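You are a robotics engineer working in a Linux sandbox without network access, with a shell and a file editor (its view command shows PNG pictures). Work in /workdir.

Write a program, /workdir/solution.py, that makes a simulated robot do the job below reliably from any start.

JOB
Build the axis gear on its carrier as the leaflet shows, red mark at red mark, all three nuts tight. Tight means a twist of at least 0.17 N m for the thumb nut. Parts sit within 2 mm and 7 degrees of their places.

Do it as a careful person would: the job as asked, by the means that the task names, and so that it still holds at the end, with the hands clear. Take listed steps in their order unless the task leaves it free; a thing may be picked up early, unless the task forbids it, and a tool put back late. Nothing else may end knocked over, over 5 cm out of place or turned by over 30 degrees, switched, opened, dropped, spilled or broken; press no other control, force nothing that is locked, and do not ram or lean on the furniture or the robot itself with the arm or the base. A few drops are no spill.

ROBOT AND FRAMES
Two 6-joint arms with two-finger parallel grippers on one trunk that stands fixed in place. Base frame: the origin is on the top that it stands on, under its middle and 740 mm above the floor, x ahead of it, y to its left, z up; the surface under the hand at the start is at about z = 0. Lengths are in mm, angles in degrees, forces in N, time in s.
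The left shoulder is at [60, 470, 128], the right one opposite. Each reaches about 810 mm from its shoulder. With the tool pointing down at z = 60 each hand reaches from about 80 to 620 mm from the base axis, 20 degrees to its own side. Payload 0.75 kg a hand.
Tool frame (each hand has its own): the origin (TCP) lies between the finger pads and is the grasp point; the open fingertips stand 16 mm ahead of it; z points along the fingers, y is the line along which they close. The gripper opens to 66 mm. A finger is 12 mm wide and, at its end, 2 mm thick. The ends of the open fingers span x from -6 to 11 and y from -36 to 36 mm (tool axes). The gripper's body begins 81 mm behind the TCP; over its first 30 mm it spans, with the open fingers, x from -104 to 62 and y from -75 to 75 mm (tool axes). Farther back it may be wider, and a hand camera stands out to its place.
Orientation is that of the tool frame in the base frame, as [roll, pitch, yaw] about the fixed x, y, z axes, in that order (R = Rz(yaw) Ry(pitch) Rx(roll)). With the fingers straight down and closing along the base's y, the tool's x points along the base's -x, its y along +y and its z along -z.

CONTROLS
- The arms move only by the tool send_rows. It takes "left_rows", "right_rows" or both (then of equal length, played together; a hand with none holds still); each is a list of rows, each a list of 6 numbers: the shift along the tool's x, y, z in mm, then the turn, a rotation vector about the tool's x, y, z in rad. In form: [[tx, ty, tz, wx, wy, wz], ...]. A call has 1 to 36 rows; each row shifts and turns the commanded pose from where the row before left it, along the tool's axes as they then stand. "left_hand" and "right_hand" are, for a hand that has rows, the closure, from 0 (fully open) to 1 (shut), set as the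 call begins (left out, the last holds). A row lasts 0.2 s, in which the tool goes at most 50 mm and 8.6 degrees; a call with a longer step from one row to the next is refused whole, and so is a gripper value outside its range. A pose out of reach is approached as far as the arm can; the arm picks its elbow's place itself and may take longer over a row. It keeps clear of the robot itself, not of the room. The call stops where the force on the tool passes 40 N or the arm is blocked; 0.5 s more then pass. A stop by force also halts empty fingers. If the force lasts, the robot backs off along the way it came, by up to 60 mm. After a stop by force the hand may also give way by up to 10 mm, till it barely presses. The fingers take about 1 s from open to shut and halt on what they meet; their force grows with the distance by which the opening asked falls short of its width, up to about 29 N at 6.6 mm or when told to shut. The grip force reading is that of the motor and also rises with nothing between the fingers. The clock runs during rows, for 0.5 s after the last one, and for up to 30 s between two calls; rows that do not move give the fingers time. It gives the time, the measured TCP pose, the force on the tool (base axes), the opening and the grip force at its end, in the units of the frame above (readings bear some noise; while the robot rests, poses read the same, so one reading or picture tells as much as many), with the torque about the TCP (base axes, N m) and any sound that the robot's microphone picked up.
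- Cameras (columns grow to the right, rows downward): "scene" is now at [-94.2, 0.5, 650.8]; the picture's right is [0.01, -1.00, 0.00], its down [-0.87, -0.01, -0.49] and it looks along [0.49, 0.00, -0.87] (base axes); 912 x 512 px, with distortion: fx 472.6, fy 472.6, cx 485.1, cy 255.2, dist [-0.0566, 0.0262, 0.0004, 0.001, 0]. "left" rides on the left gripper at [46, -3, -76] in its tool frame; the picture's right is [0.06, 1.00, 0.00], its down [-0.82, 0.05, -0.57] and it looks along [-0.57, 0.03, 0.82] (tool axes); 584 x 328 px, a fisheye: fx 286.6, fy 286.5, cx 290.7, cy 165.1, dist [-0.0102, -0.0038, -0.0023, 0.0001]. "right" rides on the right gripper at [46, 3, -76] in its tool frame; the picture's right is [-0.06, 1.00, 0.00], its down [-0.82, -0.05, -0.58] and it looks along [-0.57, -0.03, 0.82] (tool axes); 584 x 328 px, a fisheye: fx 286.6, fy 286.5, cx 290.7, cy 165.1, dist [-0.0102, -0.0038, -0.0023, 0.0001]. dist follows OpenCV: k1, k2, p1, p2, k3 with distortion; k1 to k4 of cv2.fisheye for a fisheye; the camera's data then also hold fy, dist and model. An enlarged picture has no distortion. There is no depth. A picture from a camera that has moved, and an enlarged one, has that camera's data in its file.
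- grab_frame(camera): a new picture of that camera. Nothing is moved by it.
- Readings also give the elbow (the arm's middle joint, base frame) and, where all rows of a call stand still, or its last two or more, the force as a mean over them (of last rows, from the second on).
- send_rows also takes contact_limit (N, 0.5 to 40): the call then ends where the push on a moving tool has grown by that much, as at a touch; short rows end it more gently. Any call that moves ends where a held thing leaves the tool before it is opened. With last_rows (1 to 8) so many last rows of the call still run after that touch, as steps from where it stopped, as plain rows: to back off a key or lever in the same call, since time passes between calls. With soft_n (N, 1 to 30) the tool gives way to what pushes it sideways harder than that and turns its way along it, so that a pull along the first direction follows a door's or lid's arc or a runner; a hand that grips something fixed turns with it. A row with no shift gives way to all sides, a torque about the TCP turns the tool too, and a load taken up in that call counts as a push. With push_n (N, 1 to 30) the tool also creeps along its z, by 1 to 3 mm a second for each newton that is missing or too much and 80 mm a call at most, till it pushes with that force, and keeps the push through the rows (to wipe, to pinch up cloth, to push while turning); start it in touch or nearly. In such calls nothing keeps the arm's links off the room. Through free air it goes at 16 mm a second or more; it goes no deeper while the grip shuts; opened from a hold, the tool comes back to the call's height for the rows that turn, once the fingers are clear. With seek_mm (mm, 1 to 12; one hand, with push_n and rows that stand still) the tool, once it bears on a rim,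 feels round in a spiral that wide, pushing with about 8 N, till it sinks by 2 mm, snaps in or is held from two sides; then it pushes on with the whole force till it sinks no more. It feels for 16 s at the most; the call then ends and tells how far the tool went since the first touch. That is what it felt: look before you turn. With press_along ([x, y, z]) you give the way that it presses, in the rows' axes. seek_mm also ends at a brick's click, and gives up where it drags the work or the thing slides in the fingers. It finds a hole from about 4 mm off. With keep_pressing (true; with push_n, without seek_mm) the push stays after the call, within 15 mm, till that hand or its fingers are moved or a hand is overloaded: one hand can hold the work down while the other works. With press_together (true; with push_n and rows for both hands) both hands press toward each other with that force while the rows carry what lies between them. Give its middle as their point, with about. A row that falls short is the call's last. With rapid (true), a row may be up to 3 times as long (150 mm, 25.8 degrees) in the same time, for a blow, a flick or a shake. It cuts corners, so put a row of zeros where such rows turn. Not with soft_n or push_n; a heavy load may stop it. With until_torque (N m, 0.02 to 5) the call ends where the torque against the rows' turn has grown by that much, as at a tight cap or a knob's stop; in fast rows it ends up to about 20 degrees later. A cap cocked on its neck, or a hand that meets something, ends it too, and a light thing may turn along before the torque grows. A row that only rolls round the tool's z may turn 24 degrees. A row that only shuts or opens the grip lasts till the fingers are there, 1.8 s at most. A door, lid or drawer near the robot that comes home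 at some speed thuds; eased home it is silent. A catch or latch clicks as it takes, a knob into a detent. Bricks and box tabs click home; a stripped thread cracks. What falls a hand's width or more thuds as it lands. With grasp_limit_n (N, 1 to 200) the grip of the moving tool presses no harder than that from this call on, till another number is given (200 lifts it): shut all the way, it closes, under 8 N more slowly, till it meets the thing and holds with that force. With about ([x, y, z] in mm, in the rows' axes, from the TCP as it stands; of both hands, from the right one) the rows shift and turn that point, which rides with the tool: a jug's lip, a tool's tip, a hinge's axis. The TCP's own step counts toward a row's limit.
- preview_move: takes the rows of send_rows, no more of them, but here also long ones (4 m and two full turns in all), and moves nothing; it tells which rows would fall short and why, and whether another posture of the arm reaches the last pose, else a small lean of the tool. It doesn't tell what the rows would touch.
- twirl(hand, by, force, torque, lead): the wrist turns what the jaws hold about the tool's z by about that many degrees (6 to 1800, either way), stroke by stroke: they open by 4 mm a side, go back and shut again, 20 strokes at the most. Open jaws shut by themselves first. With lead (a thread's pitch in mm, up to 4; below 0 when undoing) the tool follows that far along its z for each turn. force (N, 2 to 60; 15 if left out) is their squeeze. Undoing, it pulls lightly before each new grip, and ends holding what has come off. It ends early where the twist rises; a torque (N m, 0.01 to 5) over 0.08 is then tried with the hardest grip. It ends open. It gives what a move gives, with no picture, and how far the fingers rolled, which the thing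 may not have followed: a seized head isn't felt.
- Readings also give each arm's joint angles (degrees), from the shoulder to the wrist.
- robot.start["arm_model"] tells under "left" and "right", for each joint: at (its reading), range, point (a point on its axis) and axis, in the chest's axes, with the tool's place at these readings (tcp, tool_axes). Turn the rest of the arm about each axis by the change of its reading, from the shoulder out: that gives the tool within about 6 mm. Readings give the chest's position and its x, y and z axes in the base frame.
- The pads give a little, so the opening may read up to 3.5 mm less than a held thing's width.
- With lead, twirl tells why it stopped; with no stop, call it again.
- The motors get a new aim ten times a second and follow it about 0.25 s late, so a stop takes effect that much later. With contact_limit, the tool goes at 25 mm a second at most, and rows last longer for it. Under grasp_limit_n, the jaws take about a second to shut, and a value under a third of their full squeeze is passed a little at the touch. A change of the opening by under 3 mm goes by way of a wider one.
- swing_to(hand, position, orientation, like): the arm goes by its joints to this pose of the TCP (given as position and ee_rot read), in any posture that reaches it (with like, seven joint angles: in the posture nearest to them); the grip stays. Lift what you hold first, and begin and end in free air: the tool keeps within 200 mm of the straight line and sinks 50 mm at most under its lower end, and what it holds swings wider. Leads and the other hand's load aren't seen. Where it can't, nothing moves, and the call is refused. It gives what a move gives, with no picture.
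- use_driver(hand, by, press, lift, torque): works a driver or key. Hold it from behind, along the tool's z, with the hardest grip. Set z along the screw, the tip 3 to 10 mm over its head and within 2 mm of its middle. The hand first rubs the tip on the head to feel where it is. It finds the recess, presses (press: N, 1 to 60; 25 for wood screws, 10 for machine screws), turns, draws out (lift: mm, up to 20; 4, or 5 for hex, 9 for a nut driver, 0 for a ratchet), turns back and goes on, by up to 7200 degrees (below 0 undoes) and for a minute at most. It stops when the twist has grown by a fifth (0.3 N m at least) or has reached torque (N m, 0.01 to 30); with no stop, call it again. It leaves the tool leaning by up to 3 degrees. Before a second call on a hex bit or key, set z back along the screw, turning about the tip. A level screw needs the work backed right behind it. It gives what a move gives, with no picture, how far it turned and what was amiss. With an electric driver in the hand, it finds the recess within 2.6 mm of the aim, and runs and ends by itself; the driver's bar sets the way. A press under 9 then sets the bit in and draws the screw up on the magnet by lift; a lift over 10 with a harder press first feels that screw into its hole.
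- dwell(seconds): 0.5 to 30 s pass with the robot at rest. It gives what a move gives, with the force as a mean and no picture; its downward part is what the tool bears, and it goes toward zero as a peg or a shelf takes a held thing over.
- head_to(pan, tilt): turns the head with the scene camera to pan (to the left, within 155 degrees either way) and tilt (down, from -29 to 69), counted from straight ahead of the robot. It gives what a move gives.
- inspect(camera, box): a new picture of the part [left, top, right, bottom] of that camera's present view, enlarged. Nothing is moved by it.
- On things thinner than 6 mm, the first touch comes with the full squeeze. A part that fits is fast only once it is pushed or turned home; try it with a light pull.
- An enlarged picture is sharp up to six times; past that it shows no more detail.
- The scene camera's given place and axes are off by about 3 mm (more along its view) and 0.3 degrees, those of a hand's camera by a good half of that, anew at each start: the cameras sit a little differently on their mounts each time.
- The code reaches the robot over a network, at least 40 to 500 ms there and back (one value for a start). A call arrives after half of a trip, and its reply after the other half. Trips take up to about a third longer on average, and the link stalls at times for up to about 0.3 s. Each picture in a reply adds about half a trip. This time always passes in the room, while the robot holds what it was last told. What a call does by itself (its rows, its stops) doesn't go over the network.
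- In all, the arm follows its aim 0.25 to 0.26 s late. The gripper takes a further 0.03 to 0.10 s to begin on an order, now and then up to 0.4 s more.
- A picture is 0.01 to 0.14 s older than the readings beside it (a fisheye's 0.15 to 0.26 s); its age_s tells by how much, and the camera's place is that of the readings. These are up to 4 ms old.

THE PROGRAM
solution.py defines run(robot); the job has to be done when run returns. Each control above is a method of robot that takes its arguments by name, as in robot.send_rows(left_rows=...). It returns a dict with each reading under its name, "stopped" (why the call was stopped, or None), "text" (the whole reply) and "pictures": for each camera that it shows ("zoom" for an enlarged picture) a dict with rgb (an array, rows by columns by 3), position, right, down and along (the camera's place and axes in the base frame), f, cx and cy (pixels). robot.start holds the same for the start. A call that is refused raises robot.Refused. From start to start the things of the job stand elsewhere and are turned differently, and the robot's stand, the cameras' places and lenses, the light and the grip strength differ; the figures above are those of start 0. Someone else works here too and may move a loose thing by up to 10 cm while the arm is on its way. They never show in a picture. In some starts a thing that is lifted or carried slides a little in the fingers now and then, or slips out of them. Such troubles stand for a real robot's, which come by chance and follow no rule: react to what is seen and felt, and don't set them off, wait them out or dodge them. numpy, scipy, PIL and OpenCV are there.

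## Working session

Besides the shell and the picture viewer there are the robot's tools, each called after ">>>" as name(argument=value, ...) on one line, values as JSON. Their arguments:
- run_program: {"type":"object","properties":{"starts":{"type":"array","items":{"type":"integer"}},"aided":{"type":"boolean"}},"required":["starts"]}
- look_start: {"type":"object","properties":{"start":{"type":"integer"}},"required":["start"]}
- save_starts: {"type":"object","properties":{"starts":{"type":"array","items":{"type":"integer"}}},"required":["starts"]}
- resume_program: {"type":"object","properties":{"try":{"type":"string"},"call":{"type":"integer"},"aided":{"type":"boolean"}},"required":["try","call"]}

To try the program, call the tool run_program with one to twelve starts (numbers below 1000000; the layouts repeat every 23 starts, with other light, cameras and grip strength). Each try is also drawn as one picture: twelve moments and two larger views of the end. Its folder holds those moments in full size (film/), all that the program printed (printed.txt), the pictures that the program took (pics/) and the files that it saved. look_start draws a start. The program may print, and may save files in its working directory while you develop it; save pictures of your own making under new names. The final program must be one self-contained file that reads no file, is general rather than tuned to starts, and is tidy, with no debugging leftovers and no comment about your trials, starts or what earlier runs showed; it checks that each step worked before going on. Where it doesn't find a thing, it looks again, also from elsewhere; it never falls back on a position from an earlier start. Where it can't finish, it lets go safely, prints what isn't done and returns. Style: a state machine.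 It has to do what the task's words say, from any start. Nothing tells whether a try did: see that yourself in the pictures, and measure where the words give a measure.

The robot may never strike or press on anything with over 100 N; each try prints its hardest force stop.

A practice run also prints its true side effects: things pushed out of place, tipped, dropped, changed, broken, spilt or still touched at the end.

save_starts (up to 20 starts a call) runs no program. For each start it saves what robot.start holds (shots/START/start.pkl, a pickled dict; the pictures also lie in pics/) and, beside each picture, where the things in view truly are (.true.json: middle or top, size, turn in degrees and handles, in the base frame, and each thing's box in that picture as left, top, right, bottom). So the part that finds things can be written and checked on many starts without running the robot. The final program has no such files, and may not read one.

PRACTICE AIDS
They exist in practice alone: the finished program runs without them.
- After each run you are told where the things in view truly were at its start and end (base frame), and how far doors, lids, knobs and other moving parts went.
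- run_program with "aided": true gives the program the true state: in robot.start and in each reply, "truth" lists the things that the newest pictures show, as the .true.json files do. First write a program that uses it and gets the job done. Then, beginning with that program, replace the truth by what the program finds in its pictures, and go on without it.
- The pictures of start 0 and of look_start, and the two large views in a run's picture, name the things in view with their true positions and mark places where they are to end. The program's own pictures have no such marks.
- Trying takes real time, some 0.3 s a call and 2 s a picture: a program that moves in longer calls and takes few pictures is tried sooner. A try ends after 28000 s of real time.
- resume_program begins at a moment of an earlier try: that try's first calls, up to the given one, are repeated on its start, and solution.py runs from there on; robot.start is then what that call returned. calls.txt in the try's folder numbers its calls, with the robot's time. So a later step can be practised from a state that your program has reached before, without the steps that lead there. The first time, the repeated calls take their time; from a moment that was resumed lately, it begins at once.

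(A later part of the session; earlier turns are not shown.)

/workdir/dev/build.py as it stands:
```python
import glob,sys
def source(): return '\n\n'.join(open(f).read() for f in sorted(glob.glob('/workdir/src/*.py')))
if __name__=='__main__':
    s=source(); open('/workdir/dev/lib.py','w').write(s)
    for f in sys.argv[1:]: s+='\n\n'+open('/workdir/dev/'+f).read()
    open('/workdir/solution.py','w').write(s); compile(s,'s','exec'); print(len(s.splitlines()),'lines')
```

>>> run_program(starts=[109,136,178,182,159,122,183,142])

```text
start 109: the program ran to its end; ended at 179 s after 102 calls; force stops 0; side effects: none; picture: runs/032_start109/film.png
truly, at the start (base frame, mm): pin ring middle [246.0, 260.0, 13.0], turned 3.0 degrees; gold cam middle [409.0, 289.0, 5.0], turned -77.0 degrees; blue disc middle [202.0, 427.0, 5.0], turned -32.0 degrees; black cam middle [363.0, 237.0, 5.0], turned -20.0 degrees; red disc middle [548.0, 337.0, 5.0], turned 72.0 degrees; ring pin middle [439.0, -59.0, 24.0], turned 79.0 degrees; ring pin middle [368.0, 137.0, 24.0], turned -61.0 degrees; ring pin middle [235.0, -363.0, 24.0], turned -166.0 degrees; ring pin middle [150.0, -162.0, 24.0], turned -29.0 degrees; ring pin middle [259.0, -432.0, 24.0], turned 65.0 degrees; ring pin middle [460.0, -231.0, 24.0], turned 122.0 degrees; ring pin middle [185.0, -94.0, 24.0], turned -31.0 degrees; roller sleeve middle [392.0, -393.0, 17.0], turned -140.0 degrees; roller sleeve middle [104.0, -72.0, 17.0], turned -107.0 degrees; roller sleeve middle [79.0, -34.0, 17.0], turned -69.0 degrees; carrier cover middle [468.0, -166.0, 11.0], turned 89.0 degrees
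truly, at the end (base frame, mm): pin ring middle [305.0, 20.0, 31.0], turned -90.0 degrees; gold cam middle [305.0, 17.0, 37.0], turned -90.0 degrees; blue disc middle [305.0, 18.0, 37.0], turned -31.0 degrees; black cam middle [363.0, 237.0, 5.0], turned -20.0 degrees; red disc middle [548.0, 337.0, 5.0], turned 72.0 degrees; ring pin middle [439.0, -59.0, 24.0], turned 79.0 degrees; ring pin middle [368.0, 137.0, 24.0], turned -61.0 degrees; ring pin middle [235.0, -363.0, 24.0], turned -166.0 degrees; ring pin middle [150.0, -162.0, 24.0], turned -29.0 degrees; ring pin middle [259.0, -432.0, 24.0], turned 65.0 degrees; ring pin middle [460.0, -231.0, 24.0], turned 122.0 degrees; ring pin middle [185.0, -94.0, 24.0], turned -31.0 degrees; roller sleeve middle [392.0, -393.0, 17.0], turned -140.0 degrees; roller sleeve middle [104.0, -72.0, 17.0], turned -107.0 degrees; roller sleeve middle [79.0, -34.0, 17.0], turned -69.0 degrees; carrier cover middle [468.0, -166.0, 11.0], turned 89.0 degrees
calls 102 real 272 s left 16

start 136: the program ran to its end; ended at 190 s after 125 calls; force stops 0; side effects: none; picture: runs/032_start136/film.png
truly, at the start (base frame, mm): pin ring middle [181.0, 221.0, 13.0], turned 12.0 degrees; gold cam middle [327.0, 357.0, 5.0], turned 129.0 degrees; blue disc middle [201.0, 441.0, 5.0], turned 105.0 degrees; black cam middle [387.0, 231.0, 5.0], turned -114.0 degrees; red disc middle [434.0, 382.0, 5.0], turned -70.0 degrees; ring pin middle [442.0, 35.0, 24.0], turned 173.0 degrees; ring pin middle [485.0, -246.0, 24.0], turned -166.0 degrees; ring pin middle [430.0, -150.0, 24.0], turned -178.0 degrees; ring pin middle [387.0, -84.0, 24.0], turned 148.0 degrees; ring pin middle [381.0, -121.0, 24.0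], turned -18.0 degrees; ring pin middle [467.0, -87.0, 24.0], turned 171.0 degrees; ring pin middle [378.0, -357.0, 24.0], turned -34.0 degrees; roller sleeve middle [550.0, -214.0, 17.0], turned 49.0 degrees; roller sleeve middle [411.0, -235.0, 17.0], turned -142.0 degrees; roller sleeve middle [421.0, -83.0, 17.0], turned -4.0 degrees; carrier cover middle [159.0, 56.0, 11.0], turned -85.0 degrees
truly, at the end (base frame, mm): pin ring middle [305.0, 20.0, 31.0], turned -90.0 degrees; gold cam middle [305.0, 17.0, 37.0], turned -90.0 degrees; blue disc middle [305.0, 17.0, 37.0], turned 150.0 degrees; black cam middle [387.0, 231.0, 5.0], turned -114.0 degrees; red disc middle [434.0, 382.0, 5.0], turned -70.0 degrees; ring pin middle [442.0, 35.0, 24.0], turned 173.0 degrees; ring pin middle [485.0, -246.0, 24.0], turned -166.0 degrees; ring pin middle [430.0, -150.0, 24.0], turned -178.0 degrees; ring pin middle [387.0, -84.0, 24.0], turned 148.0 degrees; ring pin middle [381.0, -121.0, 24.0], turned -18.0 degrees; ring pin middle [467.0, -87.0, 24.0], turned 171.0 degrees; ring pin middle [378.0, -357.0, 24.0], turned -34.0 degrees; roller sleeve middle [550.0, -214.0, 17.0], turned 49.0 degrees; roller sleeve middle [411.0, -235.0, 17.0], turned -142.0 degrees; roller sleeve middle [421.0, -83.0, 17.0], turned -4.0 degrees; carrier cover middle [159.0, 56.0, 11.0], turned -85.0 degrees
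trouble: the blue disc sits badly
calls 125 real 293 s left 16

start 178: the program ran to its end; ended at 154 s after 103 calls; force stops 0; side effects: none; picture: runs/032_start178/film.png
truly, at the start (base frame, mm): pin ring middle [246.0, 260.0, 13.0], turned 3.0 degrees; gold cam middle [409.0, 289.0, 5.0], turned -77.0 degrees; blue disc middle [202.0, 427.0, 5.0], turned -32.0 degrees; black cam middle [362.0, 237.0, 5.0], turned -20.0 degrees; red disc middle [548.0, 337.0, 5.0], turned 73.0 degrees; ring pin middle [439.0, -59.0, 24.0], turned 79.0 degrees; ring pin middle [368.0, 137.0, 24.0], turned -61.0 degrees; ring pin middle [235.0, -363.0, 24.0], turned -166.0 degrees; ring pin middle [151.0, -162.0, 24.0], turned -29.0 degrees; ring pin middle [259.0, -432.0, 24.0], turned 65.0 degrees; ring pin middle [460.0, -230.0, 24.0], turned 122.0 degrees; ring pin middle [185.0, -94.0, 24.0], turned -31.0 degrees; roller sleeve middle [393.0, -393.0, 17.0], turned -140.0 degrees; roller sleeve middle [104.0, -72.0, 17.0], turned -107.0 degrees; roller sleeve middle [79.0, -34.0, 17.0], turned -69.0 degrees; carrier cover middle [468.0, -166.0, 11.0], turned 89.0 degrees
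truly, at the end (base frame, mm): pin ring middle [305.0, 20.0, 31.0], turned -91.0 degrees; gold cam middle [305.0, 17.0, 37.0], turned -90.0 degrees; blue disc middle [305.0, 17.0, 37.0], turned -31.0 degrees; black cam middle [362.0, 237.0, 5.0], turned -20.0 degrees; red disc middle [548.0, 337.0, 5.0], turned 73.0 degrees; ring pin middle [439.0, -59.0, 24.0], turned 79.0 degrees; ring pin middle [368.0, 137.0, 24.0], turned -61.0 degrees; ring pin middle [235.0, -363.0, 24.0], turned -166.0 degrees; ring pin middle [151.0, -162.0, 24.0], turned -29.0 degrees; ring pin middle [259.0, -432.0, 24.0], turned 65.0 degrees; ring pin middle [460.0, -230.0, 24.0], turned 122.0 degrees; ring pin middle [185.0, -94.0, 24.0], turned -31.0 degrees; roller sleeve middle [393.0, -393.0, 17.0], turned -140.0 degrees; roller sleeve middle [104.0, -72.0, 17.0], turned -107.0 degrees; roller sleeve middle [79.0, -34.0, 17.0], turned -69.0 degrees; carrier cover middle [468.0, -166.0, 11.0], turned 89.0 degrees
calls 103 real 259 s left 16

start 182: the program ran to its end; ended at 158 s after 104 calls; force stops 0; side effects: none; picture: runs/032_start182/film.png
truly, at the start (base frame, mm): pin ring middle [181.0, 221.0, 13.0], turned 12.0 degrees; gold cam middle [327.0, 357.0, 5.0], turned 129.0 degrees; blue disc middle [201.0, 441.0, 5.0], turned 105.0 degrees; black cam middle [387.0, 231.0, 5.0], turned -114.0 degrees; red disc middle [434.0, 382.0, 5.0], turned -70.0 degrees; ring pin middle [442.0, 35.0, 24.0], turned 173.0 degrees; ring pin middle [485.0, -246.0, 24.0], turned -166.0 degrees; ring pin middle [430.0, -150.0, 24.0], turned -178.0 degrees; ring pin middle [387.0, -84.0, 24.0], turned 148.0 degrees; ring pin middle [381.0, -121.0, 24.0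], turned -18.0 degrees; ring pin middle [467.0, -87.0, 24.0], turned 171.0 degrees; ring pin middle [378.0, -357.0, 24.0], turned -34.0 degrees; roller sleeve middle [550.0, -214.0, 17.0], turned 49.0 degrees; roller sleeve middle [411.0, -235.0, 17.0], turned -142.0 degrees; roller sleeve middle [421.0, -83.0, 17.0], turned -4.0 degrees; carrier cover middle [159.0, 56.0, 11.0], turned -85.0 degrees
truly, at the end (base frame, mm): pin ring middle [305.0, 20.0, 31.0], turned -89.0 degrees; gold cam middle [305.0, 17.0, 37.0], turned -90.0 degrees; blue disc middle [305.0, 17.0, 37.0], turned 150.0 degrees; black cam middle [387.0, 231.0, 5.0], turned -114.0 degrees; red disc middle [434.0, 382.0, 5.0], turned -70.0 degrees; ring pin middle [442.0, 35.0, 24.0], turned 173.0 degrees; ring pin middle [485.0, -246.0, 24.0], turned -166.0 degrees; ring pin middle [430.0, -150.0, 24.0], turned -178.0 degrees; ring pin middle [387.0, -84.0, 24.0], turned 148.0 degrees; ring pin middle [381.0, -121.0, 24.0], turned -18.0 degrees; ring pin middle [467.0, -87.0, 24.0], turned 171.0 degrees; ring pin middle [378.0, -357.0, 24.0], turned -34.0 degrees; roller sleeve middle [550.0, -214.0, 17.0], turned 49.0 degrees; roller sleeve middle [411.0, -235.0, 17.0], turned -142.0 degrees; roller sleeve middle [421.0, -83.0, 17.0], turned -4.0 degrees; carrier cover middle [159.0, 56.0, 11.0], turned -85.0 degrees
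calls 104 real 262 s left 16

start 159: the program ran to its end; ended at 162 s after 103 calls; force stops 0; side effects: none; picture: runs/032_start159/film.png
truly, at the start (base frame, mm): pin ring middle [181.0, 221.0, 13.0], turned 12.0 degrees; gold cam middle [327.0, 357.0, 5.0], turned 129.0 degrees; blue disc middle [201.0, 441.0, 5.0], turned 105.0 degrees; black cam middle [387.0, 231.0, 5.0], turned -114.0 degrees; red disc middle [434.0, 382.0, 5.0], turned -70.0 degrees; ring pin middle [442.0, 35.0, 24.0], turned 173.0 degrees; ring pin middle [485.0, -246.0, 24.0], turned -166.0 degrees; ring pin middle [430.0, -150.0, 24.0], turned -178.0 degrees; ring pin middle [387.0, -84.0, 24.0], turned 148.0 degrees; ring pin middle [381.0, -121.0, 24.0], turned -18.0 degrees; ring pin middle [467.0, -87.0, 24.0], turned 171.0 degrees; ring pin middle [378.0, -357.0, 24.0], turned -34.0 degrees; roller sleeve middle [550.0, -214.0, 17.0], turned 49.0 degrees; roller sleeve middle [411.0, -235.0, 17.0], turned -142.0 degrees; roller sleeve middle [421.0, -83.0, 17.0], turned -4.0 degrees; carrier cover middle [159.0, 56.0, 11.0], turned -85.0 degrees
truly, at the end (base frame, mm): pin ring middle [305.0, 20.0, 31.0], turned -90.0 degrees; gold cam middle [305.0, 17.0, 37.0], turned -87.0 degrees; blue disc middle [305.0, 17.0, 37.0], turned 150.0 degrees; black cam middle [387.0, 231.0, 5.0], turned -114.0 degrees; red disc middle [434.0, 382.0, 5.0], turned -70.0 degrees; ring pin middle [442.0, 35.0, 24.0], turned 173.0 degrees; ring pin middle [485.0, -246.0, 24.0], turned -166.0 degrees; ring pin middle [430.0, -150.0, 24.0], turned -178.0 degrees; ring pin middle [387.0, -84.0, 24.0], turned 148.0 degrees; ring pin middle [381.0, -121.0,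 24.0], turned -18.0 degrees; ring pin middle [467.0, -87.0, 24.0], turned 171.0 degrees; ring pin middle [378.0, -357.0, 24.0], turned -34.0 degrees; roller sleeve middle [550.0, -214.0, 17.0], turned 49.0 degrees; roller sleeve middle [411.0, -235.0, 17.0], turned -142.0 degrees; roller sleeve middle [421.0, -83.0, 17.0], turned -4.0 degrees; carrier cover middle [159.0, 56.0, 11.0], turned -85.0 degrees
calls 103 real 259 s left 16

start 122: the program ran to its end; ended at 160 s after 101 calls; force stops 0; side effects: none; picture: runs/032_start122/film.png
truly, at the start (base frame, mm): pin ring middle [156.0, 244.0, 13.0], turned 94.0 degrees; gold cam middle [418.0, 450.0, 5.0], turned -25.0 degrees; blue disc middle [213.0, 485.0, 5.0], turned 172.0 degrees; black cam middle [290.0, 240.0, 5.0], turned -22.0 degrees; red disc middle [376.0, 336.0, 5.0], turned -177.0 degrees; ring pin middle [376.0, -62.0, 24.0], turned 36.0 degrees; ring pin middle [80.0, 16.0, 24.0], turned -171.0 degrees; ring pin middle [133.0, -40.0, 24.0], turned -67.0 degrees; ring pin middle [91.0, -276.0, 24.0], turned 17.0 degrees; ring pin middle [363.0, 44.0, 24.0], turned 173.0 degrees; ring pin middle [375.0, -14.0, 24.0], turned 144.0 degrees; ring pin middle [82.0, -21.0, 24.0], turned 107.0 degrees; roller sleeve middle [143.0, -80.0, 17.0], turned -9.0 degrees; roller sleeve middle [464.0, -265.0, 17.0], turned -121.0 degrees; roller sleeve middle [136.0, 38.0, 17.0], turned -164.0 degrees; carrier cover middle [391.0, -144.0, 11.0], turned -100.0 degrees
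truly, at the end (base frame, mm): pin ring middle [255.0, 69.0, 31.0], turned -91.0 degrees; gold cam middle [255.0, 67.0, 37.0], turned -89.0 degrees; blue disc middle [255.0, 67.0, 37.0], turned 30.0 degrees; black cam middle [290.0, 240.0, 5.0], turned -22.0 degrees; red disc middle [376.0, 336.0, 5.0], turned -177.0 degrees; ring pin middle [376.0, -62.0, 24.0], turned 36.0 degrees; ring pin middle [80.0, 16.0, 24.0], turned -171.0 degrees; ring pin middle [133.0, -40.0, 24.0], turned -67.0 degrees; ring pin middle [91.0, -276.0, 24.0], turned 17.0 degrees; ring pin middle [363.0, 44.0, 24.0], turned 173.0 degrees; ring pin middle [375.0, -14.0, 24.0], turned 144.0 degrees; ring pin middle [82.0, -21.0, 24.0], turned 107.0 degrees; roller sleeve middle [143.0, -80.0, 17.0], turned -9.0 degrees; roller sleeve middle [464.0, -265.0, 17.0], turned -121.0 degrees; roller sleeve middle [136.0, 38.0, 17.0], turned -164.0 degrees; carrier cover middle [391.0, -144.0, 11.0], turned -100.0 degrees
calls 101 real 257 s left 16

start 183: the program ran to its end; ended at 235 s after 127 calls; force stops 0; side effects: none; picture: runs/032_start183/film.png
truly, at the start (base frame, mm): pin ring middle [256.0, 139.0, 13.0], turned -93.0 degrees; gold cam middle [147.0, 6.0, 5.0], turned -84.0 degrees; blue disc middle [95.0, 302.0, 5.0], turned -45.0 degrees; black cam middle [596.0, 197.0, 5.0], turned 152.0 degrees; red disc middle [370.0, 335.0, 5.0], turned 136.0 degrees; ring pin middle [222.0, -117.0, 24.0], turned -67.0 degrees; ring pin middle [183.0, -85.0, 24.0], turned -34.0 degrees; ring pin middle [527.0, -374.0, 24.0], turned 115.0 degrees; ring pin middle [101.0, -259.0, 24.0], turned -46.0 degrees; ring pin middle [423.0, 43.0, 24.0], turned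 178.0 degrees; ring pin middle [124.0, -43.0, 24.0], turned -103.0 degrees; ring pin middle [434.0, -380.0, 24.0], turned 70.0 degrees; roller sleeve middle [136.0, -285.0, 17.0], turned -113.0 degrees; roller sleeve middle [450.0, -105.0, 17.0], turned -176.0 degrees; roller sleeve middle [176.0, -33.0, 17.0], turned 170.0 degrees; carrier cover middle [411.0, 121.0, 11.0], turned 172.0 degrees
truly, at the end (base frame, mm): pin ring middle [305.0, -31.0, 31.0], turned -91.0 degrees; gold cam middle [305.0, -33.0, 37.0], turned -94.0 degrees; blue disc middle [305.0, -33.0, 37.0], turned 89.0 degrees; black cam middle [596.0, 197.0, 5.0], turned 152.0 degrees; red disc middle [370.0, 335.0, 5.0], turned 136.0 degrees; ring pin middle [222.0, -117.0, 24.0], turned -67.0 degrees; ring pin middle [183.0, -85.0, 24.0], turned -34.0 degrees; ring pin middle [527.0, -374.0, 24.0], turned 115.0 degrees; ring pin middle [101.0, -259.0, 24.0], turned -46.0 degrees; ring pin middle [423.0, 43.0, 24.0], turned 178.0 degrees; ring pin middle [124.0, -43.0, 24.0], turned -103.0 degrees; ring pin middle [434.0, -380.0, 24.0], turned 70.0 degrees; roller sleeve middle [136.0, -285.0, 17.0], turned -113.0 degrees; roller sleeve middle [450.0, -105.0, 17.0], turned -176.0 degrees; roller sleeve middle [176.0, -33.0, 17.0], turned 170.0 degrees; carrier cover middle [411.0, 121.0, 11.0], turned 172.0 degrees
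trouble: the left arm fell short: out of reach
calls 127 real 350 s left 16

start 142: the program ran to its end; ended at 144 s after 96 calls; force stops 0; side effects: none; picture: runs/032_start142/film.png
truly, at the start (base frame, mm): pin ring middle [89.0, 275.0, 13.0], turned 96.0 degrees; gold cam middle [97.0, -50.0, 5.0], turned 161.0 degrees; blue disc middle [229.0, 420.0, 5.0], turned -5.0 degrees; black cam middle [278.0, 212.0, 5.0], turned -122.0 degrees; red disc middle [377.0, 435.0, 5.0], turned 138.0 degrees; ring pin middle [214.0, 268.0, 24.0], turned -36.0 degrees; ring pin middle [376.0, -282.0, 24.0], turned -123.0 degrees; ring pin middle [442.0, 25.0, 24.0], turned -90.0 degrees; ring pin middle [196.0, 191.0, 24.0], turned 145.0 degrees; ring pin middle [102.0, -206.0, 24.0], turned 118.0 degrees; ring pin middle [86.0, 67.0, 24.0], turned 42.0 degrees; ring pin middle [328.0, -91.0, 24.0], turned -28.0 degrees; roller sleeve middle [383.0, 133.0, 17.0], turned 78.0 degrees; roller sleeve middle [88.0, 130.0, 17.0], turned 125.0 degrees; roller sleeve middle [306.0, -323.0, 17.0], turned 116.0 degrees; carrier cover middle [411.0, -186.0, 11.0], turned -56.0 degrees
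truly, at the end (base frame, mm): pin ring middle [255.0, 70.0, 31.0], turned -90.0 degrees; gold cam middle [255.0, 67.0, 37.0], turned -91.0 degrees; blue disc middle [255.0, 67.0, 37.0], turned -90.0 degrees; black cam middle [278.0, 212.0, 5.0], turned -122.0 degrees; red disc middle [377.0, 435.0, 5.0], turned 138.0 degrees; ring pin middle [214.0, 268.0, 24.0], turned -36.0 degrees; ring pin middle [376.0, -282.0, 24.0], turned -123.0 degrees; ring pin middle [442.0, 25.0, 24.0], turned -90.0 degrees; ring pin middle [196.0, 191.0, 24.0], turned 145.0 degrees; ring pin middle [102.0, -206.0, 24.0], turned 118.0 degrees; ring pin middle [86.0, 67.0, 24.0], turned 42.0 degrees; ring pin middle [328.0, -91.0, 24.0], turned -28.0 degrees; roller sleeve middle [383.0, 133.0, 17.0], turned 78.0 degrees; roller sleeve middle [88.0, 130.0, 17.0], turned 125.0 degrees; roller sleeve middle [306.0, -323.0, 17.0], turned 116.0 degrees; carrier cover middle [411.0, -186.0, 11.0], turned -56.0 degrees
calls 96 real 252 s left 16
```

```bash
cd /workdir/dev; awk '/== choose blue disc/{p=1} p' ../runs/032_start136/trace.txt | grep -v "fit base" | cut -c1-210 | head -70; echo; grep -B3 -A2 TEXT ../runs/032_start183/trace.txt | cut -c1-420; for s in 109 178 182 159 122 142; do grep -A3 "== bring blue" ../runs/032_start$s/trace.txt | grep best; done
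```

```text
[87 129] == choose blue disc
[87 129] == approach blue disc left lean -10 cost 6.8  blue disc [202.71 440.82   0.  ]
[90 133]   look 31
[90 133]     best blue disc share 0.59 n 303 [ 0.06  0.32 -0.95 -0.05 -0.    0.09] rivals 
[90 133]     fit blue disc share 0.60 n 303 [ 0.06  0.07  0.11 -0.39  0.81 -0.29]
[90 133] == grasp blue disc
[91 136]   miss [ 1.87 -0.25  2.16] dq [-0.22 -0.3  -0.37  0.1   0.41 -0.16] F [0.2 1.1 2.3]
[92 139]   miss [ 1.15 -0.39  0.26] dq [-0.    0.21 -0.27 -0.    0.09 -0.04] F [0.6 1.  6.9]
[93 140]   grip 0 -> 31.6 32.7
[93 140] == bring blue disc
[96 147]   look 32
[96 147]     best blue disc share 0.53 n 254 [ 2.67  1.91  0.55 -1.22  1.54  0.2 ] rivals 0.22@4
[96 147] == insert blue disc
[97 150]   miss [-1.42 -0.34 -0.33] dq [ 0.15 -0.21  0.45  0.02 -0.36  0.08] F [1.1 0.1 1.9]
[99 151]   look 33
[99 151]     best blue disc share 0.53 n 230 [-0.27 -0.31 -0.2   0.58  0.06  0.42] rivals 0.39@2 0.28@3
[100 156]   miss [-0.41  0.1  -0.76] dq [ 0.1   0.03  0.09 -0.15 -0.06  0.01] F [ 0.2 -1.3  0.6]
[101 156]   miss [ 0.04 -0.32  1.59] dq [ 0.07 -0.2   0.02 -0.13 -0.03 -0.13] F [-2.2  3.6  1.4]
[101 156] == release blue disc
[102 158]   grip 38 -> 38.1 0.0
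[103 160] == check blue disc
[105 161]   look 34
[105 161]     best blue disc share 0.51 n 319 [-0.57  0.62 -0.09 -0.2  -0.08 -4.12] rivals 
[105 161]   SEAT blue disc [-0.57  0.62 -0.09 -0.2  -0.08 -4.12]
[108 165]   look 35
[108 165]     best blue disc share 0.69 n 297 [-0.46  0.7   0.08 -0.02  0.07 -4.2 ] rivals 0.66@1
[108 165]   SEAT blue disc [-0.46  0.7   0.08 -0.02  0.07 -4.2 ]
[108 165] PRINT trouble: the blue disc sits badly
[108 165] == choose blue disc
[108 165] == approach blue disc left lean 0 cost 13.2  blue disc [306.24  17.41  31.28]
[111 169]   look 36
[111 169]     best blue disc share 0.57 n 262 [ 0.28 -0.1   0.05  0.   -0.03 -0.14] rivals 
[111 169]     fit blue disc share 0.57 n 263 [-0.02 -0.    0.01  0.   -0.2   0.06]
[111 169] == grasp blue disc
[112 172]   miss [-0.43 -0.53  0.46] dq [ 0.04  0.09 -0.25  0.07  0.23 -0.28] F [ 1.  -1.2  2.2]
[113 173]   grip 0 -> 31.0 33.3
[113 173] == bring blue disc
[116 176]   look 37
[116 176]     best blue disc share 0.62 n 250 [ 0.75 -1.24  0.1  -0.26  0.29 -0.47] rivals 0.22@4 0.27@3
[116 176] == insert blue disc
[117 180]   miss [ 0.79 -0.3  -0.97] dq [-0.06  0.11 -0.01  0.   -0.2  -0.03] F [1.1 0.4 2. ]
[119 181]   look 38
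[119 181]     best blue disc share 0.64 n 223 [ 0.05  0.03  0.41 -0.14  0.08  0.06] rivals 0.23@3 0.25@6
[120 185]   miss [-0.21  0.72  1.03] dq [-0.04 -0.33  0.39  0.07 -0.17 -0.19] F [-0.6  0.3  1.6]
[121 186]   miss [-0.29  0.53  1.42] dq [-0.03 -0.34  0.33  0.07 -0.13 -0.08] F [ 1.3 -0.4  5.7]
[121 186] == release blue disc
[122 187]   grip 38 -> 38.4 0.0
[123 189] == check blue disc
[125 190]   look 39
[125 190]     best blue disc share 0.57 n 304 [-0.33 -0.24  0.05 -0.4   0.02 -0.09] rivals 
[125 190]   SEAT blue disc [-0.33 -0.24  0.05 -0.4   0.02 -0.09]
[125 190] == choose black cam
[125 190] PRINT calls 125 real 293 s left 16

[91 166]     best blue disc share 0.68 n 366 [-1.31 -0.64  0.13  0.18  0.17 -0.11] rivals 
[91 166]     fit blue disc share 0.71 n 366 [-0.04  0.05  0.06  0.13  0.19 -0.04]
[91 166] == grasp blue disc
[92 169]   TEXT send_rows None | left hand out of reach, approached as far as the arm can: row 6 (row 6: the arm would meet the robot's body; short by 5.0 mm and 0.0 degrees) / left joints allow a turn about the tool's z of: [110.0, -90.0]
[92 169] PRINT trouble: the left arm fell short: out of reach
[92 169] == recover blue disc
[93 161]     best blue disc share 0.54 n 239 [ 1.72  0.83  0.07 -0.16  0.13  1.12] rivals 0.27@2 0.24@3
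[94 140]     best blue disc share 0.63 n 252 [ 3.09 -0.15  0.07 -0.52 -0.09  1.42] rivals 0.25@2
[95 144]     best blue disc share 0.51 n 248 [ 1.15 -1.21  0.43 -1.    1.53  0.32] rivals 0.25@5
[94 147]     best blue disc share 0.56 n 244 [ 2.09 -1.35  0.19 -0.23  1.12  0.54] rivals 0.24@5
[92 145]     best blue disc share 0.68 n 234 [ 3.66 -0.63  0.35 -0.29 -0.26  1.28] rivals 0.16@5 0.30@2 0.25@2
[87 130]     best blue disc share 0.69 n 243 [ 2.89  0.85  0.27  0.11  0.06 -0.63] rivals 0.27@2
```

```bash
cd /workdir/dev; python build.py; rm -rf src_032; cp -r ../src src_032; cp ../solution.py final_a.py; grep -n "open(\|import \|truth\|pickle" ../solution.py | head -20
```

```text
2032 lines
16:import contextlib
17:import functools
19:import numpy as np
20:import cv2
21:from scipy.optimize import least_squares
22:from scipy.spatial.transform import Rotation
```

>>> run_program(starts=[200,201,202,203,204,205,206,207])

```text
start 200: the program ran to its end; ended at 975 s after 548 calls; force stops 0; side effects: none; picture: runs/033_start200/film.png
truly, at the start (base frame, mm): pin ring middle [140.0, 253.0, 13.0], turned -168.0 degrees; gold cam middle [262.0, 238.0, 5.0], turned -97.0 degrees; blue disc middle [299.0, 420.0, 5.0], turned 97.0 degrees; black cam middle [161.0, 25.0, 5.0], turned 149.0 degrees; red disc middle [436.0, 366.0, 5.0], turned 145.0 degrees; ring pin middle [504.0, -26.0, 24.0], turned -140.0 degrees; ring pin middle [437.0, -68.0, 24.0], turned 92.0 degrees; ring pin middle [180.0, -97.0, 24.0], turned -15.0 degrees; ring pin middle [416.0, -226.0, 24.0], turned -88.0 degrees; ring pin middle [294.0, -307.0, 28.0], turned -124.0 degrees; ring pin middle [172.0, -58.0, 24.0], turned 169.0 degrees; ring pin middle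 [511.0, 79.0, 24.0], turned 99.0 degrees; roller sleeve middle [183.0, -213.0, 17.0], turned -71.0 degrees; roller sleeve middle [271.0, 156.0, 17.0], turned -112.0 degrees; roller sleeve middle [483.0, -220.0, 17.0], turned 47.0 degrees; carrier cover middle [334.0, 164.0, 11.0], turned 100.0 degrees
truly, at the end (base frame, mm): pin ring middle [305.0, 20.0, 31.0], turned -91.0 degrees; gold cam middle [305.0, 17.0, 37.0], turned -88.0 degrees; blue disc middle [305.0, 17.0, 37.0], turned -30.0 degrees; black cam middle [305.0, 23.0, 47.0], turned -91.0 degrees; red disc middle [306.0, 23.0, 47.0], turned 88.0 degrees; ring pin middle [356.0, 31.0, 42.0], turned -158.0 degrees; ring pin middle [345.0, -13.0, 42.0], turned 108.0 degrees; ring pin middle [283.0, 67.0, 42.0], turned 11.0 degrees; ring pin middle [255.0, 33.0, 42.0], turned -43.0 degrees; ring pin middle [264.0, -11.0, 42.0], turned -109.0 degrees; ring pin middle [304.0, -32.0, 42.0], turned 170.0 degrees; ring pin middle [328.0, 67.0, 42.0], turned -139.0 degrees; roller sleeve middle [291.0, 45.0, 49.0], turned -57.0 degrees; roller sleeve middle [333.0, 20.0, 49.0], turned -98.0 degrees; roller sleeve middle [291.0, -4.0, 49.0], turned 78.0 degrees; carrier cover middle [302.0, 26.0, 77.0], turned 29.0 degrees
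done: all parts are seated and the nuts are tight

start 201: the program ran to its end; ended at 1125 s after 597 calls; force stops 0; side effects: none; picture: runs/033_start201/film.png
truly, at the start (base frame, mm): pin ring middle [246.0, 260.0, 13.0], turned 3.0 degrees; gold cam middle [409.0, 289.0, 5.0], turned -77.0 degrees; blue disc middle [202.0, 427.0, 5.0], turned -32.0 degrees; black cam middle [363.0, 237.0, 5.0], turned -20.0 degrees; red disc middle [548.0, 337.0, 5.0], turned 72.0 degrees; ring pin middle [439.0, -59.0, 24.0], turned 79.0 degrees; ring pin middle [368.0, 137.0, 24.0], turned -61.0 degrees; ring pin middle [235.0, -363.0, 24.0], turned -166.0 degrees; ring pin middle [150.0, -162.0, 24.0], turned -29.0 degrees; ring pin middle [259.0, -432.0, 24.0], turned 65.0 degrees; ring pin middle [460.0, -231.0, 24.0], turned 122.0 degrees; ring pin middle [185.0, -94.0, 24.0], turned -31.0 degrees; roller sleeve middle [392.0, -393.0, 17.0], turned -140.0 degrees; roller sleeve middle [104.0, -72.0, 17.0], turned -107.0 degrees; roller sleeve middle [79.0, -34.0, 17.0], turned -69.0 degrees; carrier cover middle [468.0, -166.0, 11.0], turned 89.0 degrees
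truly, at the end (base frame, mm): pin ring middle [305.0, 20.0, 31.0], turned -90.0 degrees; blue disc middle [305.0, 17.0, 37.0], turned -30.0 degrees; black cam middle [305.0, 23.0, 47.0], turned -91.0 degrees; red disc middle [306.0, 23.0, 47.0], turned 31.0 degrees; ring pin middle [346.0, -12.0, 42.0], turned 93.0 degrees; ring pin middle [355.0, 32.0, 42.0], turned -13.0 degrees; ring pin middle [254.0, 31.0, 42.0], turned -132.0 degrees; ring pin middle [327.0, 67.0, 42.0], turned -41.0 degrees; ring pin middle [264.0, -13.0, 42.0], turned 100.0 degrees; ring pin middle [282.0, 67.0, 42.0], turned -176.0 degrees; ring pin middle [305.0, -32.0, 42.0], turned -26.0 degrees; roller sleeve middle [291.0, -4.0, 49.0], turned -94.0 degrees; roller sleeve middle [333.0, 20.0, 49.0], turned -139.0 degrees; roller sleeve middle [291.0, 44.0, 49.0], turned -112.0 degrees; carrier cover middle [302.0, 14.0, 77.0], turned 150.0 degrees; thumb nut middle [291.0, 44.0, 86.0], turned -90.0 degrees
trouble: the left arm fell short: stopped in row 5 (left hand): the held thing left the tool; the commanded pose is now the measured one
trouble: the thumb nut sits badly
trouble: the thumb nut sits badly
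done: all parts are seated and the nuts are tight

start 202: the program ran to its end; ended at 1042 s after 584 calls; force stops 0; side effects: none; picture: runs/033_start202/film.png
truly, at the start (base frame, mm): pin ring middle [128.0, 268.0, 13.0], turned 12.0 degrees; gold cam middle [430.0, 275.0, 5.0], turned 95.0 degrees; blue disc middle [381.0, 428.0, 5.0], turned -23.0 degrees; black cam middle [103.0, 57.0, 5.0], turned 51.0 degrees; red disc middle [552.0, 363.0, 5.0], turned -18.0 degrees; ring pin middle [152.0, -12.0, 24.0], turned 38.0 degrees; ring pin middle [510.0, -217.0, 24.0], turned -175.0 degrees; ring pin middle [318.0, 228.0, 24.0], turned 32.0 degrees; ring pin middle [99.0, -154.0, 24.0], turned -84.0 degrees; ring pin middle [395.0, -248.0, 24.0], turned -19.0 degrees; ring pin middle [385.0, 190.0, 24.0], turned -171.0 degrees; ring pin middle [192.0, 44.0, 24.0], turned -5.0 degrees; roller sleeve middle [430.0, 48.0, 17.0], turned -55.0 degrees; roller sleeve middle [443.0, -12.0, 17.0], turned 42.0 degrees; roller sleeve middle [187.0, -16.0, 17.0], turned 31.0 degrees; carrier cover middle [444.0, -110.0, 11.0], turned -80.0 degrees
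truly, at the end (base frame, mm): pin ring middle [305.0, 70.0, 31.0], turned -90.0 degrees; gold cam middle [305.0, 67.0, 37.0], turned -92.0 degrees; blue disc middle [305.0, 67.0, 37.0], turned -31.0 degrees; red disc middle [306.0, 73.0, 47.0], turned -90.0 degrees; ring pin middle [328.0, 117.0, 42.0], turned 54.0 degrees; ring pin middle [264.0, 38.0, 42.0], turned 140.0 degrees; ring pin middle [356.0, 81.0, 42.0], turned 78.0 degrees; ring pin middle [283.0, 117.0, 42.0], turned -40.0 degrees; ring pin middle [255.0, 82.0, 42.0], turned 22.0 degrees; ring pin middle [346.0, 38.0, 42.0], turned 175.0 degrees; ring pin middle [305.0, 18.0, 42.0], turned -4.0 degrees; roller sleeve middle [333.0, 70.0, 49.0], turned 35.0 degrees; roller sleeve middle [291.0, 46.0, 49.0], turned 72.0 degrees; roller sleeve middle [291.0, 94.0, 49.0], turned 16.0 degrees; carrier cover middle [312.0, 71.0, 77.0], turned -90.0 degrees; thumb nut middle [291.0, 94.0, 86.0], turned 20.0 degrees
done: all parts are seated and the nuts are tight

start 203: the program ran to its end; ended at 928 s after 548 calls; force stops 0; side effects: none; picture: runs/033_start203/film.png
truly, at the start (base frame, mm): pin ring middle [303.0, 410.0, 13.0], turned 111.0 degrees; gold cam middle [316.0, 214.0, 5.0], turned 94.0 degrees; blue disc middle [152.0, 105.0, 5.0], turned 42.0 degrees; black cam middle [251.0, 278.0, 5.0], turned 156.0 degrees; red disc middle [439.0, 246.0, 5.0], turned -81.0 degrees; ring pin middle [352.0, -387.0, 24.0], turned -128.0 degrees; ring pin middle [501.0, -186.0, 24.0], turned -126.0 degrees; ring pin middle [393.0, 48.0, 24.0], turned -139.0 degrees; ring pin middle [178.0, -236.0, 24.0], turned -65.0 degrees; ring pin middle [415.0, 85.0, 24.0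], turned 178.0 degrees; ring pin middle [146.0, 13.0, 24.0], turned -114.0 degrees; ring pin middle [163.0, -40.0, 24.0], turned -171.0 degrees; roller sleeve middle [418.0, 154.0, 17.0], turned 38.0 degrees; roller sleeve middle [462.0, 131.0, 17.0], turned -108.0 degrees; roller sleeve middle [85.0, -11.0, 17.0], turned 176.0 degrees; carrier cover middle [429.0, -66.0, 11.0], turned 70.0 degrees
truly, at the end (base frame, mm): pin ring middle [305.0, 70.0, 31.0], turned -90.0 degrees; gold cam middle [305.0, 67.0, 37.0], turned -91.0 degrees; blue disc middle [305.0, 67.0, 37.0], turned 90.0 degrees; black cam middle [305.0, 73.0, 47.0], turned -91.0 degrees; red disc middle [305.0, 73.0, 47.0], turned -90.0 degrees; ring pin middle [264.0, 38.0, 42.0], turned -85.0 degrees; ring pin middle [254.0, 82.0, 42.0], turned -79.0 degrees; ring pin middle [305.0, 18.0, 42.0], turned -170.0 degrees; ring pin middle [283.0, 117.0, 42.0], turned 161.0 degrees; ring pin middle [346.0, 38.0, 42.0], turned 162.0 degrees; ring pin middle [328.0, 116.0, 42.0], turned -143.0 degrees; roller sleeve middle [333.0, 70.0, 49.0], turned 37.0 degrees; roller sleeve middle [291.0, 95.0, 49.0], turned -164.0 degrees; roller sleeve middle [291.0, 46.0, 49.0], turned 116.0 degrees; carrier cover middle [301.0, 76.0, 77.0], turned 30.0 degrees; thumb nut middle [291.0, 94.0, 86.0], turned -156.0 degrees
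done: all parts are seated and the nuts are tight

start 204: the program ran to its end; ended at 943 s after 537 calls; force stops 0; side effects: none; picture: runs/033_start204/film.png
truly, at the start (base frame, mm): pin ring middle [257.0, 205.0, 13.0], turned 169.0 degrees; gold cam middle [111.0, 99.0, 5.0], turned -22.0 degrees; blue disc middle [439.0, 183.0, 5.0], turned 127.0 degrees; black cam middle [579.0, 305.0, 5.0], turned 75.0 degrees; red disc middle [320.0, 383.0, 5.0], turned 2.0 degrees; ring pin middle [412.0, -114.0, 24.0], turned -178.0 degrees; ring pin middle [503.0, -166.0, 24.0], turned 133.0 degrees; ring pin middle [454.0, -17.0, 24.0], turned 48.0 degrees; ring pin middle [398.0, -144.0, 24.0], turned 144.0 degrees; ring pin middle [102.0, -152.0, 24.0], turned -123.0 degrees; ring pin middle [352.0, -329.0, 24.0], turned -169.0 degrees; ring pin middle [174.0, 91.0, 24.0], turned 159.0 degrees; roller sleeve middle [191.0, 47.0, 17.0], turned 135.0 degrees; roller sleeve middle [397.0, -284.0, 17.0], turned 98.0 degrees; roller sleeve middle [142.0, -338.0, 17.0], turned -64.0 degrees; carrier cover middle [141.0, -73.0, 11.0], turned -26.0 degrees
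truly, at the end (base frame, mm): pin ring middle [305.0, 20.0, 31.0], turned -89.0 degrees; gold cam middle [305.0, 17.0, 37.0], turned -91.0 degrees; blue disc middle [305.0, 17.0, 37.0], turned 90.0 degrees; black cam middle [305.0, 23.0, 47.0], turned -92.0 degrees; red disc middle [305.0, 23.0, 47.0], turned -30.0 degrees; ring pin middle [306.0, -32.0, 42.0], turned -146.0 degrees; ring pin middle [254.0, 31.0, 42.0], turned 153.0 degrees; ring pin middle [346.0, -12.0, 42.0], turned 83.0 degrees; ring pin middle [356.0, 33.0, 42.0], turned -35.0 degrees; ring pin middle [281.0, 67.0, 42.0], turned -72.0 degrees; ring pin middle [265.0, -13.0, 42.0], turned -151.0 degrees; ring pin middle [327.0, 67.0, 42.0], turned 176.0 degrees; roller sleeve middle [333.0, 20.0, 49.0], turned 166.0 degrees; roller sleeve middle [291.0, 44.0, 49.0], turned 159.0 degrees; roller sleeve middle [291.0, -4.0, 49.0], turned -64.0 degrees; carrier cover middle [312.0, 20.0, 77.0], turned -90.0 degrees
done: all parts are seated and the nuts are tight

start 205: the program ran to its end; ended at 1246 s after 685 calls; force stops 0; side effects: none; picture: runs/033_start205/film.png
truly, at the start (base frame, mm): pin ring middle [180.0, 221.0, 13.0], turned 12.0 degrees; gold cam middle [326.0, 357.0, 5.0], turned 129.0 degrees; blue disc middle [201.0, 441.0, 5.0], turned 105.0 degrees; black cam middle [387.0, 231.0, 5.0], turned -114.0 degrees; red disc middle [434.0, 382.0, 5.0], turned -70.0 degrees; ring pin middle [442.0, 36.0, 24.0], turned 173.0 degrees; ring pin middle [485.0, -245.0, 24.0], turned -166.0 degrees; ring pin middle [430.0, -150.0, 24.0], turned -178.0 degrees; ring pin middle [387.0, -84.0, 24.0], turned 148.0 degrees; ring pin middle [381.0,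 -121.0, 24.0], turned -18.0 degrees; ring pin middle [467.0, -86.0, 24.0], turned 171.0 degrees; ring pin middle [378.0, -357.0, 24.0], turned -34.0 degrees; roller sleeve middle [550.0, -213.0, 17.0], turned 49.0 degrees; roller sleeve middle [411.0, -235.0, 17.0], turned -142.0 degrees; roller sleeve middle [421.0, -83.0, 17.0], turned -4.0 degrees; carrier cover middle [159.0, 56.0, 11.0], turned -85.0 degrees
truly, at the end (base frame, mm): pin ring middle [305.0, 20.0, 31.0], turned -90.0 degrees; gold cam middle [305.0, 18.0, 37.0], turned -91.0 degrees; blue disc middle [305.0, 18.0, 37.0], turned 149.0 degrees; black cam middle [305.0, 23.0, 47.0], turned -92.0 degrees; red disc middle [305.0, 24.0, 47.0], turned -90.0 degrees; ring pin middle [346.0, -12.0, 42.0], turned 155.0 degrees; ring pin middle [254.0, 32.0, 42.0], turned -133.0 degrees; ring pin middle [282.0, 67.0, 42.0], turned -125.0 degrees; ring pin middle [305.0, -32.0, 42.0], turned 177.0 degrees; ring pin middle [355.0, 32.0, 42.0], turned 150.0 degrees; ring pin middle [327.0, 67.0, 42.0], turned -176.0 degrees; ring pin middle [264.0, -12.0, 42.0], turned -11.0 degrees; roller sleeve middle [291.0, 45.0, 49.0], turned -81.0 degrees; roller sleeve middle [333.0, 20.0, 49.0], turned -4.0 degrees; carrier cover middle [312.0, 20.0, 77.0], turned -90.0 degrees; thumb nut middle [333.0, 20.0, 86.0], turned -31.0 degrees
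trouble: the black cam is not where it was
trouble: the thumb nut sits badly
trouble: the thumb nut sits badly
trouble: the thumb nut sits badly
trouble: the thumb nut sits badly
trouble: the thumb nut sits badly
done: all parts are seated and the nuts are tight

start 206: the program ran to its end; ended at 1093 s after 609 calls; force stops 0; side effects: none; picture: runs/033_start206/film.png
truly, at the start (base frame, mm): pin ring middle [256.0, 139.0, 13.0], turned -93.0 degrees; gold cam middle [147.0, 6.0, 5.0], turned -84.0 degrees; blue disc middle [95.0, 302.0, 5.0], turned -45.0 degrees; black cam middle [596.0, 197.0, 5.0], turned 152.0 degrees; red disc middle [370.0, 335.0, 5.0], turned 136.0 degrees; ring pin middle [222.0, -117.0, 24.0], turned -67.0 degrees; ring pin middle [183.0, -85.0, 24.0], turned -34.0 degrees; ring pin middle [527.0, -374.0, 24.0], turned 115.0 degrees; ring pin middle [101.0, -259.0, 24.0], turned -46.0 degrees; ring pin middle [423.0, 43.0, 24.0], turned 178.0 degrees; ring pin middle [124.0, -43.0, 24.0], turned -103.0 degrees; ring pin middle [434.0, -380.0, 24.0], turned 70.0 degrees; roller sleeve middle [136.0, -285.0, 17.0], turned -113.0 degrees; roller sleeve middle [450.0, -105.0, 17.0], turned -176.0 degrees; roller sleeve middle [176.0, -33.0, 17.0], turned 170.0 degrees; carrier cover middle [411.0, 121.0, 11.0], turned 172.0 degrees
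truly, at the end (base frame, mm): pin ring middle [305.0, -30.0, 31.0], turned -91.0 degrees; gold cam middle [305.0, -33.0, 37.0], turned -91.0 degrees; blue disc middle [305.0, -33.0, 37.0], turned 90.0 degrees; black cam middle [305.0, -27.0, 47.0], turned -91.0 degrees; red disc middle [305.0, -27.0, 47.0], turned 87.0 degrees; ring pin middle [305.0, -82.0, 42.0], turned -52.0 degrees; ring pin middle [356.0, -19.0, 42.0], turned -63.0 degrees; ring pin middle [264.0, -62.0, 42.0], turned 161.0 degrees; ring pin middle [283.0, 17.0, 42.0], turned -32.0 degrees; ring pin middle [345.0, -63.0, 42.0], turned -177.0 degrees; ring pin middle [328.0, 16.0, 42.0], turned -36.0 degrees; ring pin middle [255.0, -18.0, 42.0], turned 145.0 degrees; roller sleeve middle [291.0, -54.0, 49.0], turned -113.0 degrees; roller sleeve middle [333.0, -30.0, 49.0], turned 169.0 degrees; roller sleeve middle [291.0, -5.0, 49.0], turned 167.0 degrees; carrier cover middle [301.0, -36.0, 77.0], turned 150.0 degrees
trouble: the left arm fell short: out of reach
trouble: the right arm fell short: stopped in row 9 (right hand): the held thing left the tool; the commanded pose is now the measured one
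done: all parts are seated and the nuts are tight

start 207: the program ran to its end; ended at 878 s after 598 calls; force stops 0; side effects: none; picture: runs/033_start207/film.png
truly, at the start (base frame, mm): pin ring middle [350.0, 157.0, 13.0], turned -92.0 degrees; gold cam middle [409.0, -5.0, 5.0], turned -87.0 degrees; blue disc middle [122.0, 256.0, 5.0], turned -166.0 degrees; black cam middle [471.0, 213.0, 5.0], turned 81.0 degrees; red disc middle [452.0, 343.0, 5.0], turned 131.0 degrees; ring pin middle [191.0, -48.0, 24.0], turned -143.0 degrees; ring pin middle [92.0, -285.0, 24.0], turned -79.0 degrees; ring pin middle [416.0, -45.0, 24.0], turned 2.0 degrees; ring pin middle [412.0, -426.0, 24.0], turned 140.0 degrees; ring pin middle [436.0, 48.0, 24.0], turned -29.0 degrees; ring pin middle [243.0, 87.0, 24.0], turned -102.0 degrees; ring pin middle [184.0, -89.0, 24.0], turned -43.0 degrees; roller sleeve middle [378.0, -181.0, 17.0], turned -111.0 degrees; roller sleeve middle [114.0, 67.0, 17.0], turned -53.0 degrees; roller sleeve middle [159.0, -362.0, 17.0], turned 165.0 degrees; carrier cover middle [451.0, -180.0, 11.0], turned -66.0 degrees
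truly, at the end (base frame, mm): 
trouble: the right arm fell short: stopped in row 11 (right hand): the held thing left the tool; the commanded pose is now the measured one
trouble: the right arm fell short: stopped in row 15 (right hand): the held thing left the tool; the commanded pose is now the measured one
trouble: the grip missed the cover
trouble: the grip missed the cover
trouble: the grip missed the cover
trouble: the grip missed the cover
trouble: the grip missed the cover
trouble: the cover is not where it was
trouble: the grip missed the cover
trouble: the grip missed the cover
trouble: the grip missed the cover
not done: cover, thumb nut, thumb nut, thumb nut
```

View /workdir/runs/033_start207/film.png

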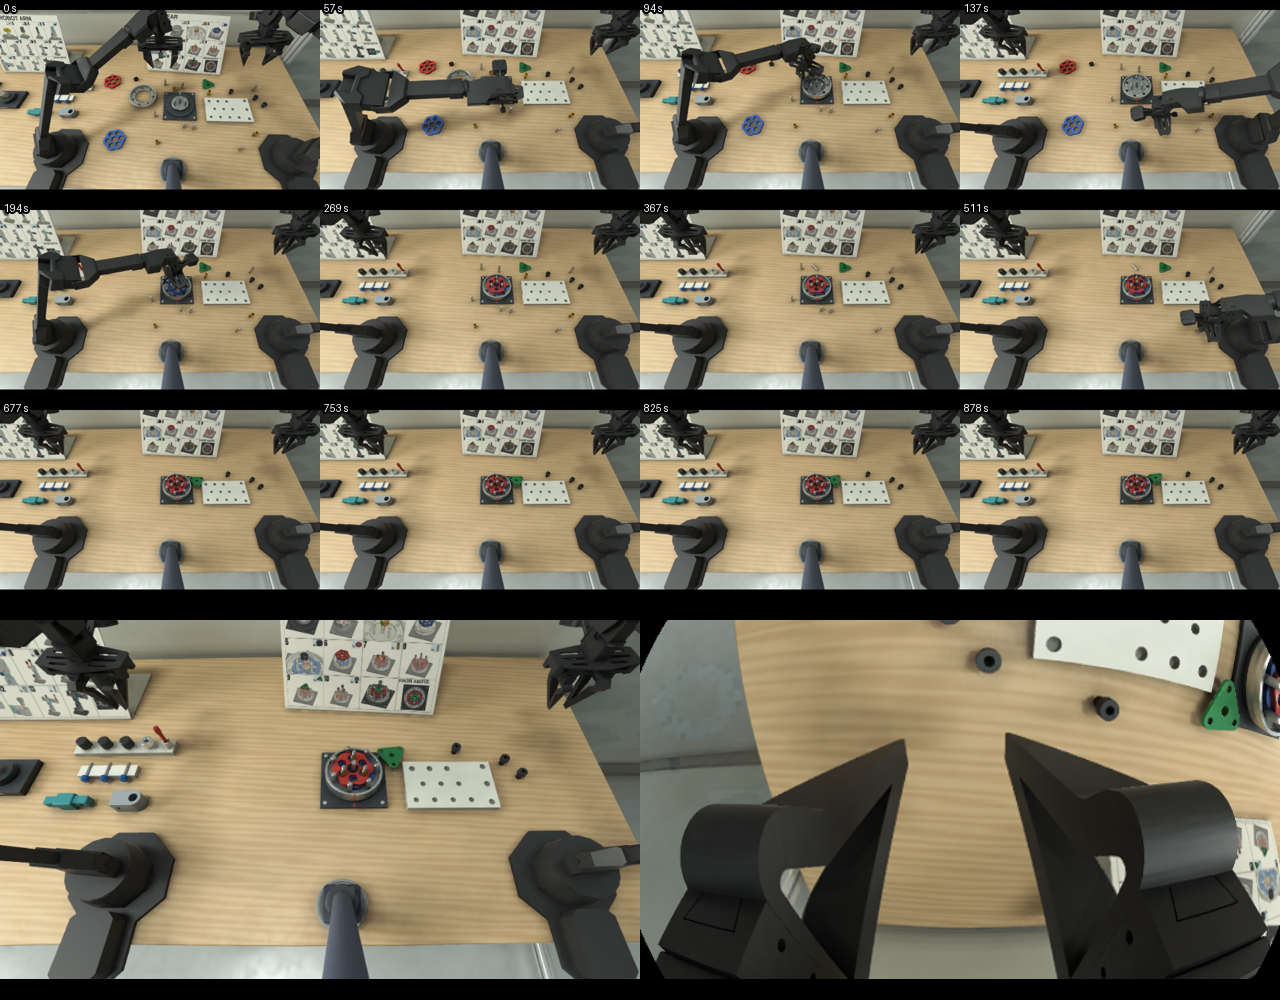

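```bash
cd /workdir/runs/033_start207; ls; ls pics | wc -l; ls pics | tail -60; grep -n "left the tool" calls.txt | cut -c1-300; tail -5 calls.txt | cut -c1-300
```

```text
calls.txt
film
film.png
pics
printed.txt
solution.py
496
599_zoom.json
599_zoom.png
600_zoom.json
600_zoom.png
603_zoom.json
603_zoom.png
609_scene.json
609_scene.png
610_zoom.json
610_zoom.png
611_zoom.json
611_zoom.png
612_zoom.json
612_zoom.png
613_zoom.json
613_zoom.png
614_zoom.json
614_zoom.png
615_zoom.json
615_zoom.png
616_zoom.json
616_zoom.png
617_zoom.json
617_zoom.png
618_zoom.json
618_zoom.png
619_zoom.json
619_zoom.png
620_zoom.json
620_zoom.png
621_zoom.json
621_zoom.png
624_zoom.json
624_zoom.png
630_scene.json
630_scene.png
631_zoom.json
631_zoom.png
632_zoom.json
632_zoom.png
633_zoom.json
633_zoom.png
634_zoom.json
634_zoom.png
635_zoom.json
635_zoom.png
636_zoom.json
636_zoom.png
637_zoom.json
637_zoom.png
638_zoom.json
638_zoom.png
639_zoom.json
639_zoom.png
640_zoom.json
640_zoom.png
641_zoom.json
641_zoom.png
642_zoom.json
642_zoom.png
594 877.5 s inspect
595 877.7 s inspect
596 877.9 s inspect
597 878.1 s inspect
598 878.3 s inspect
```

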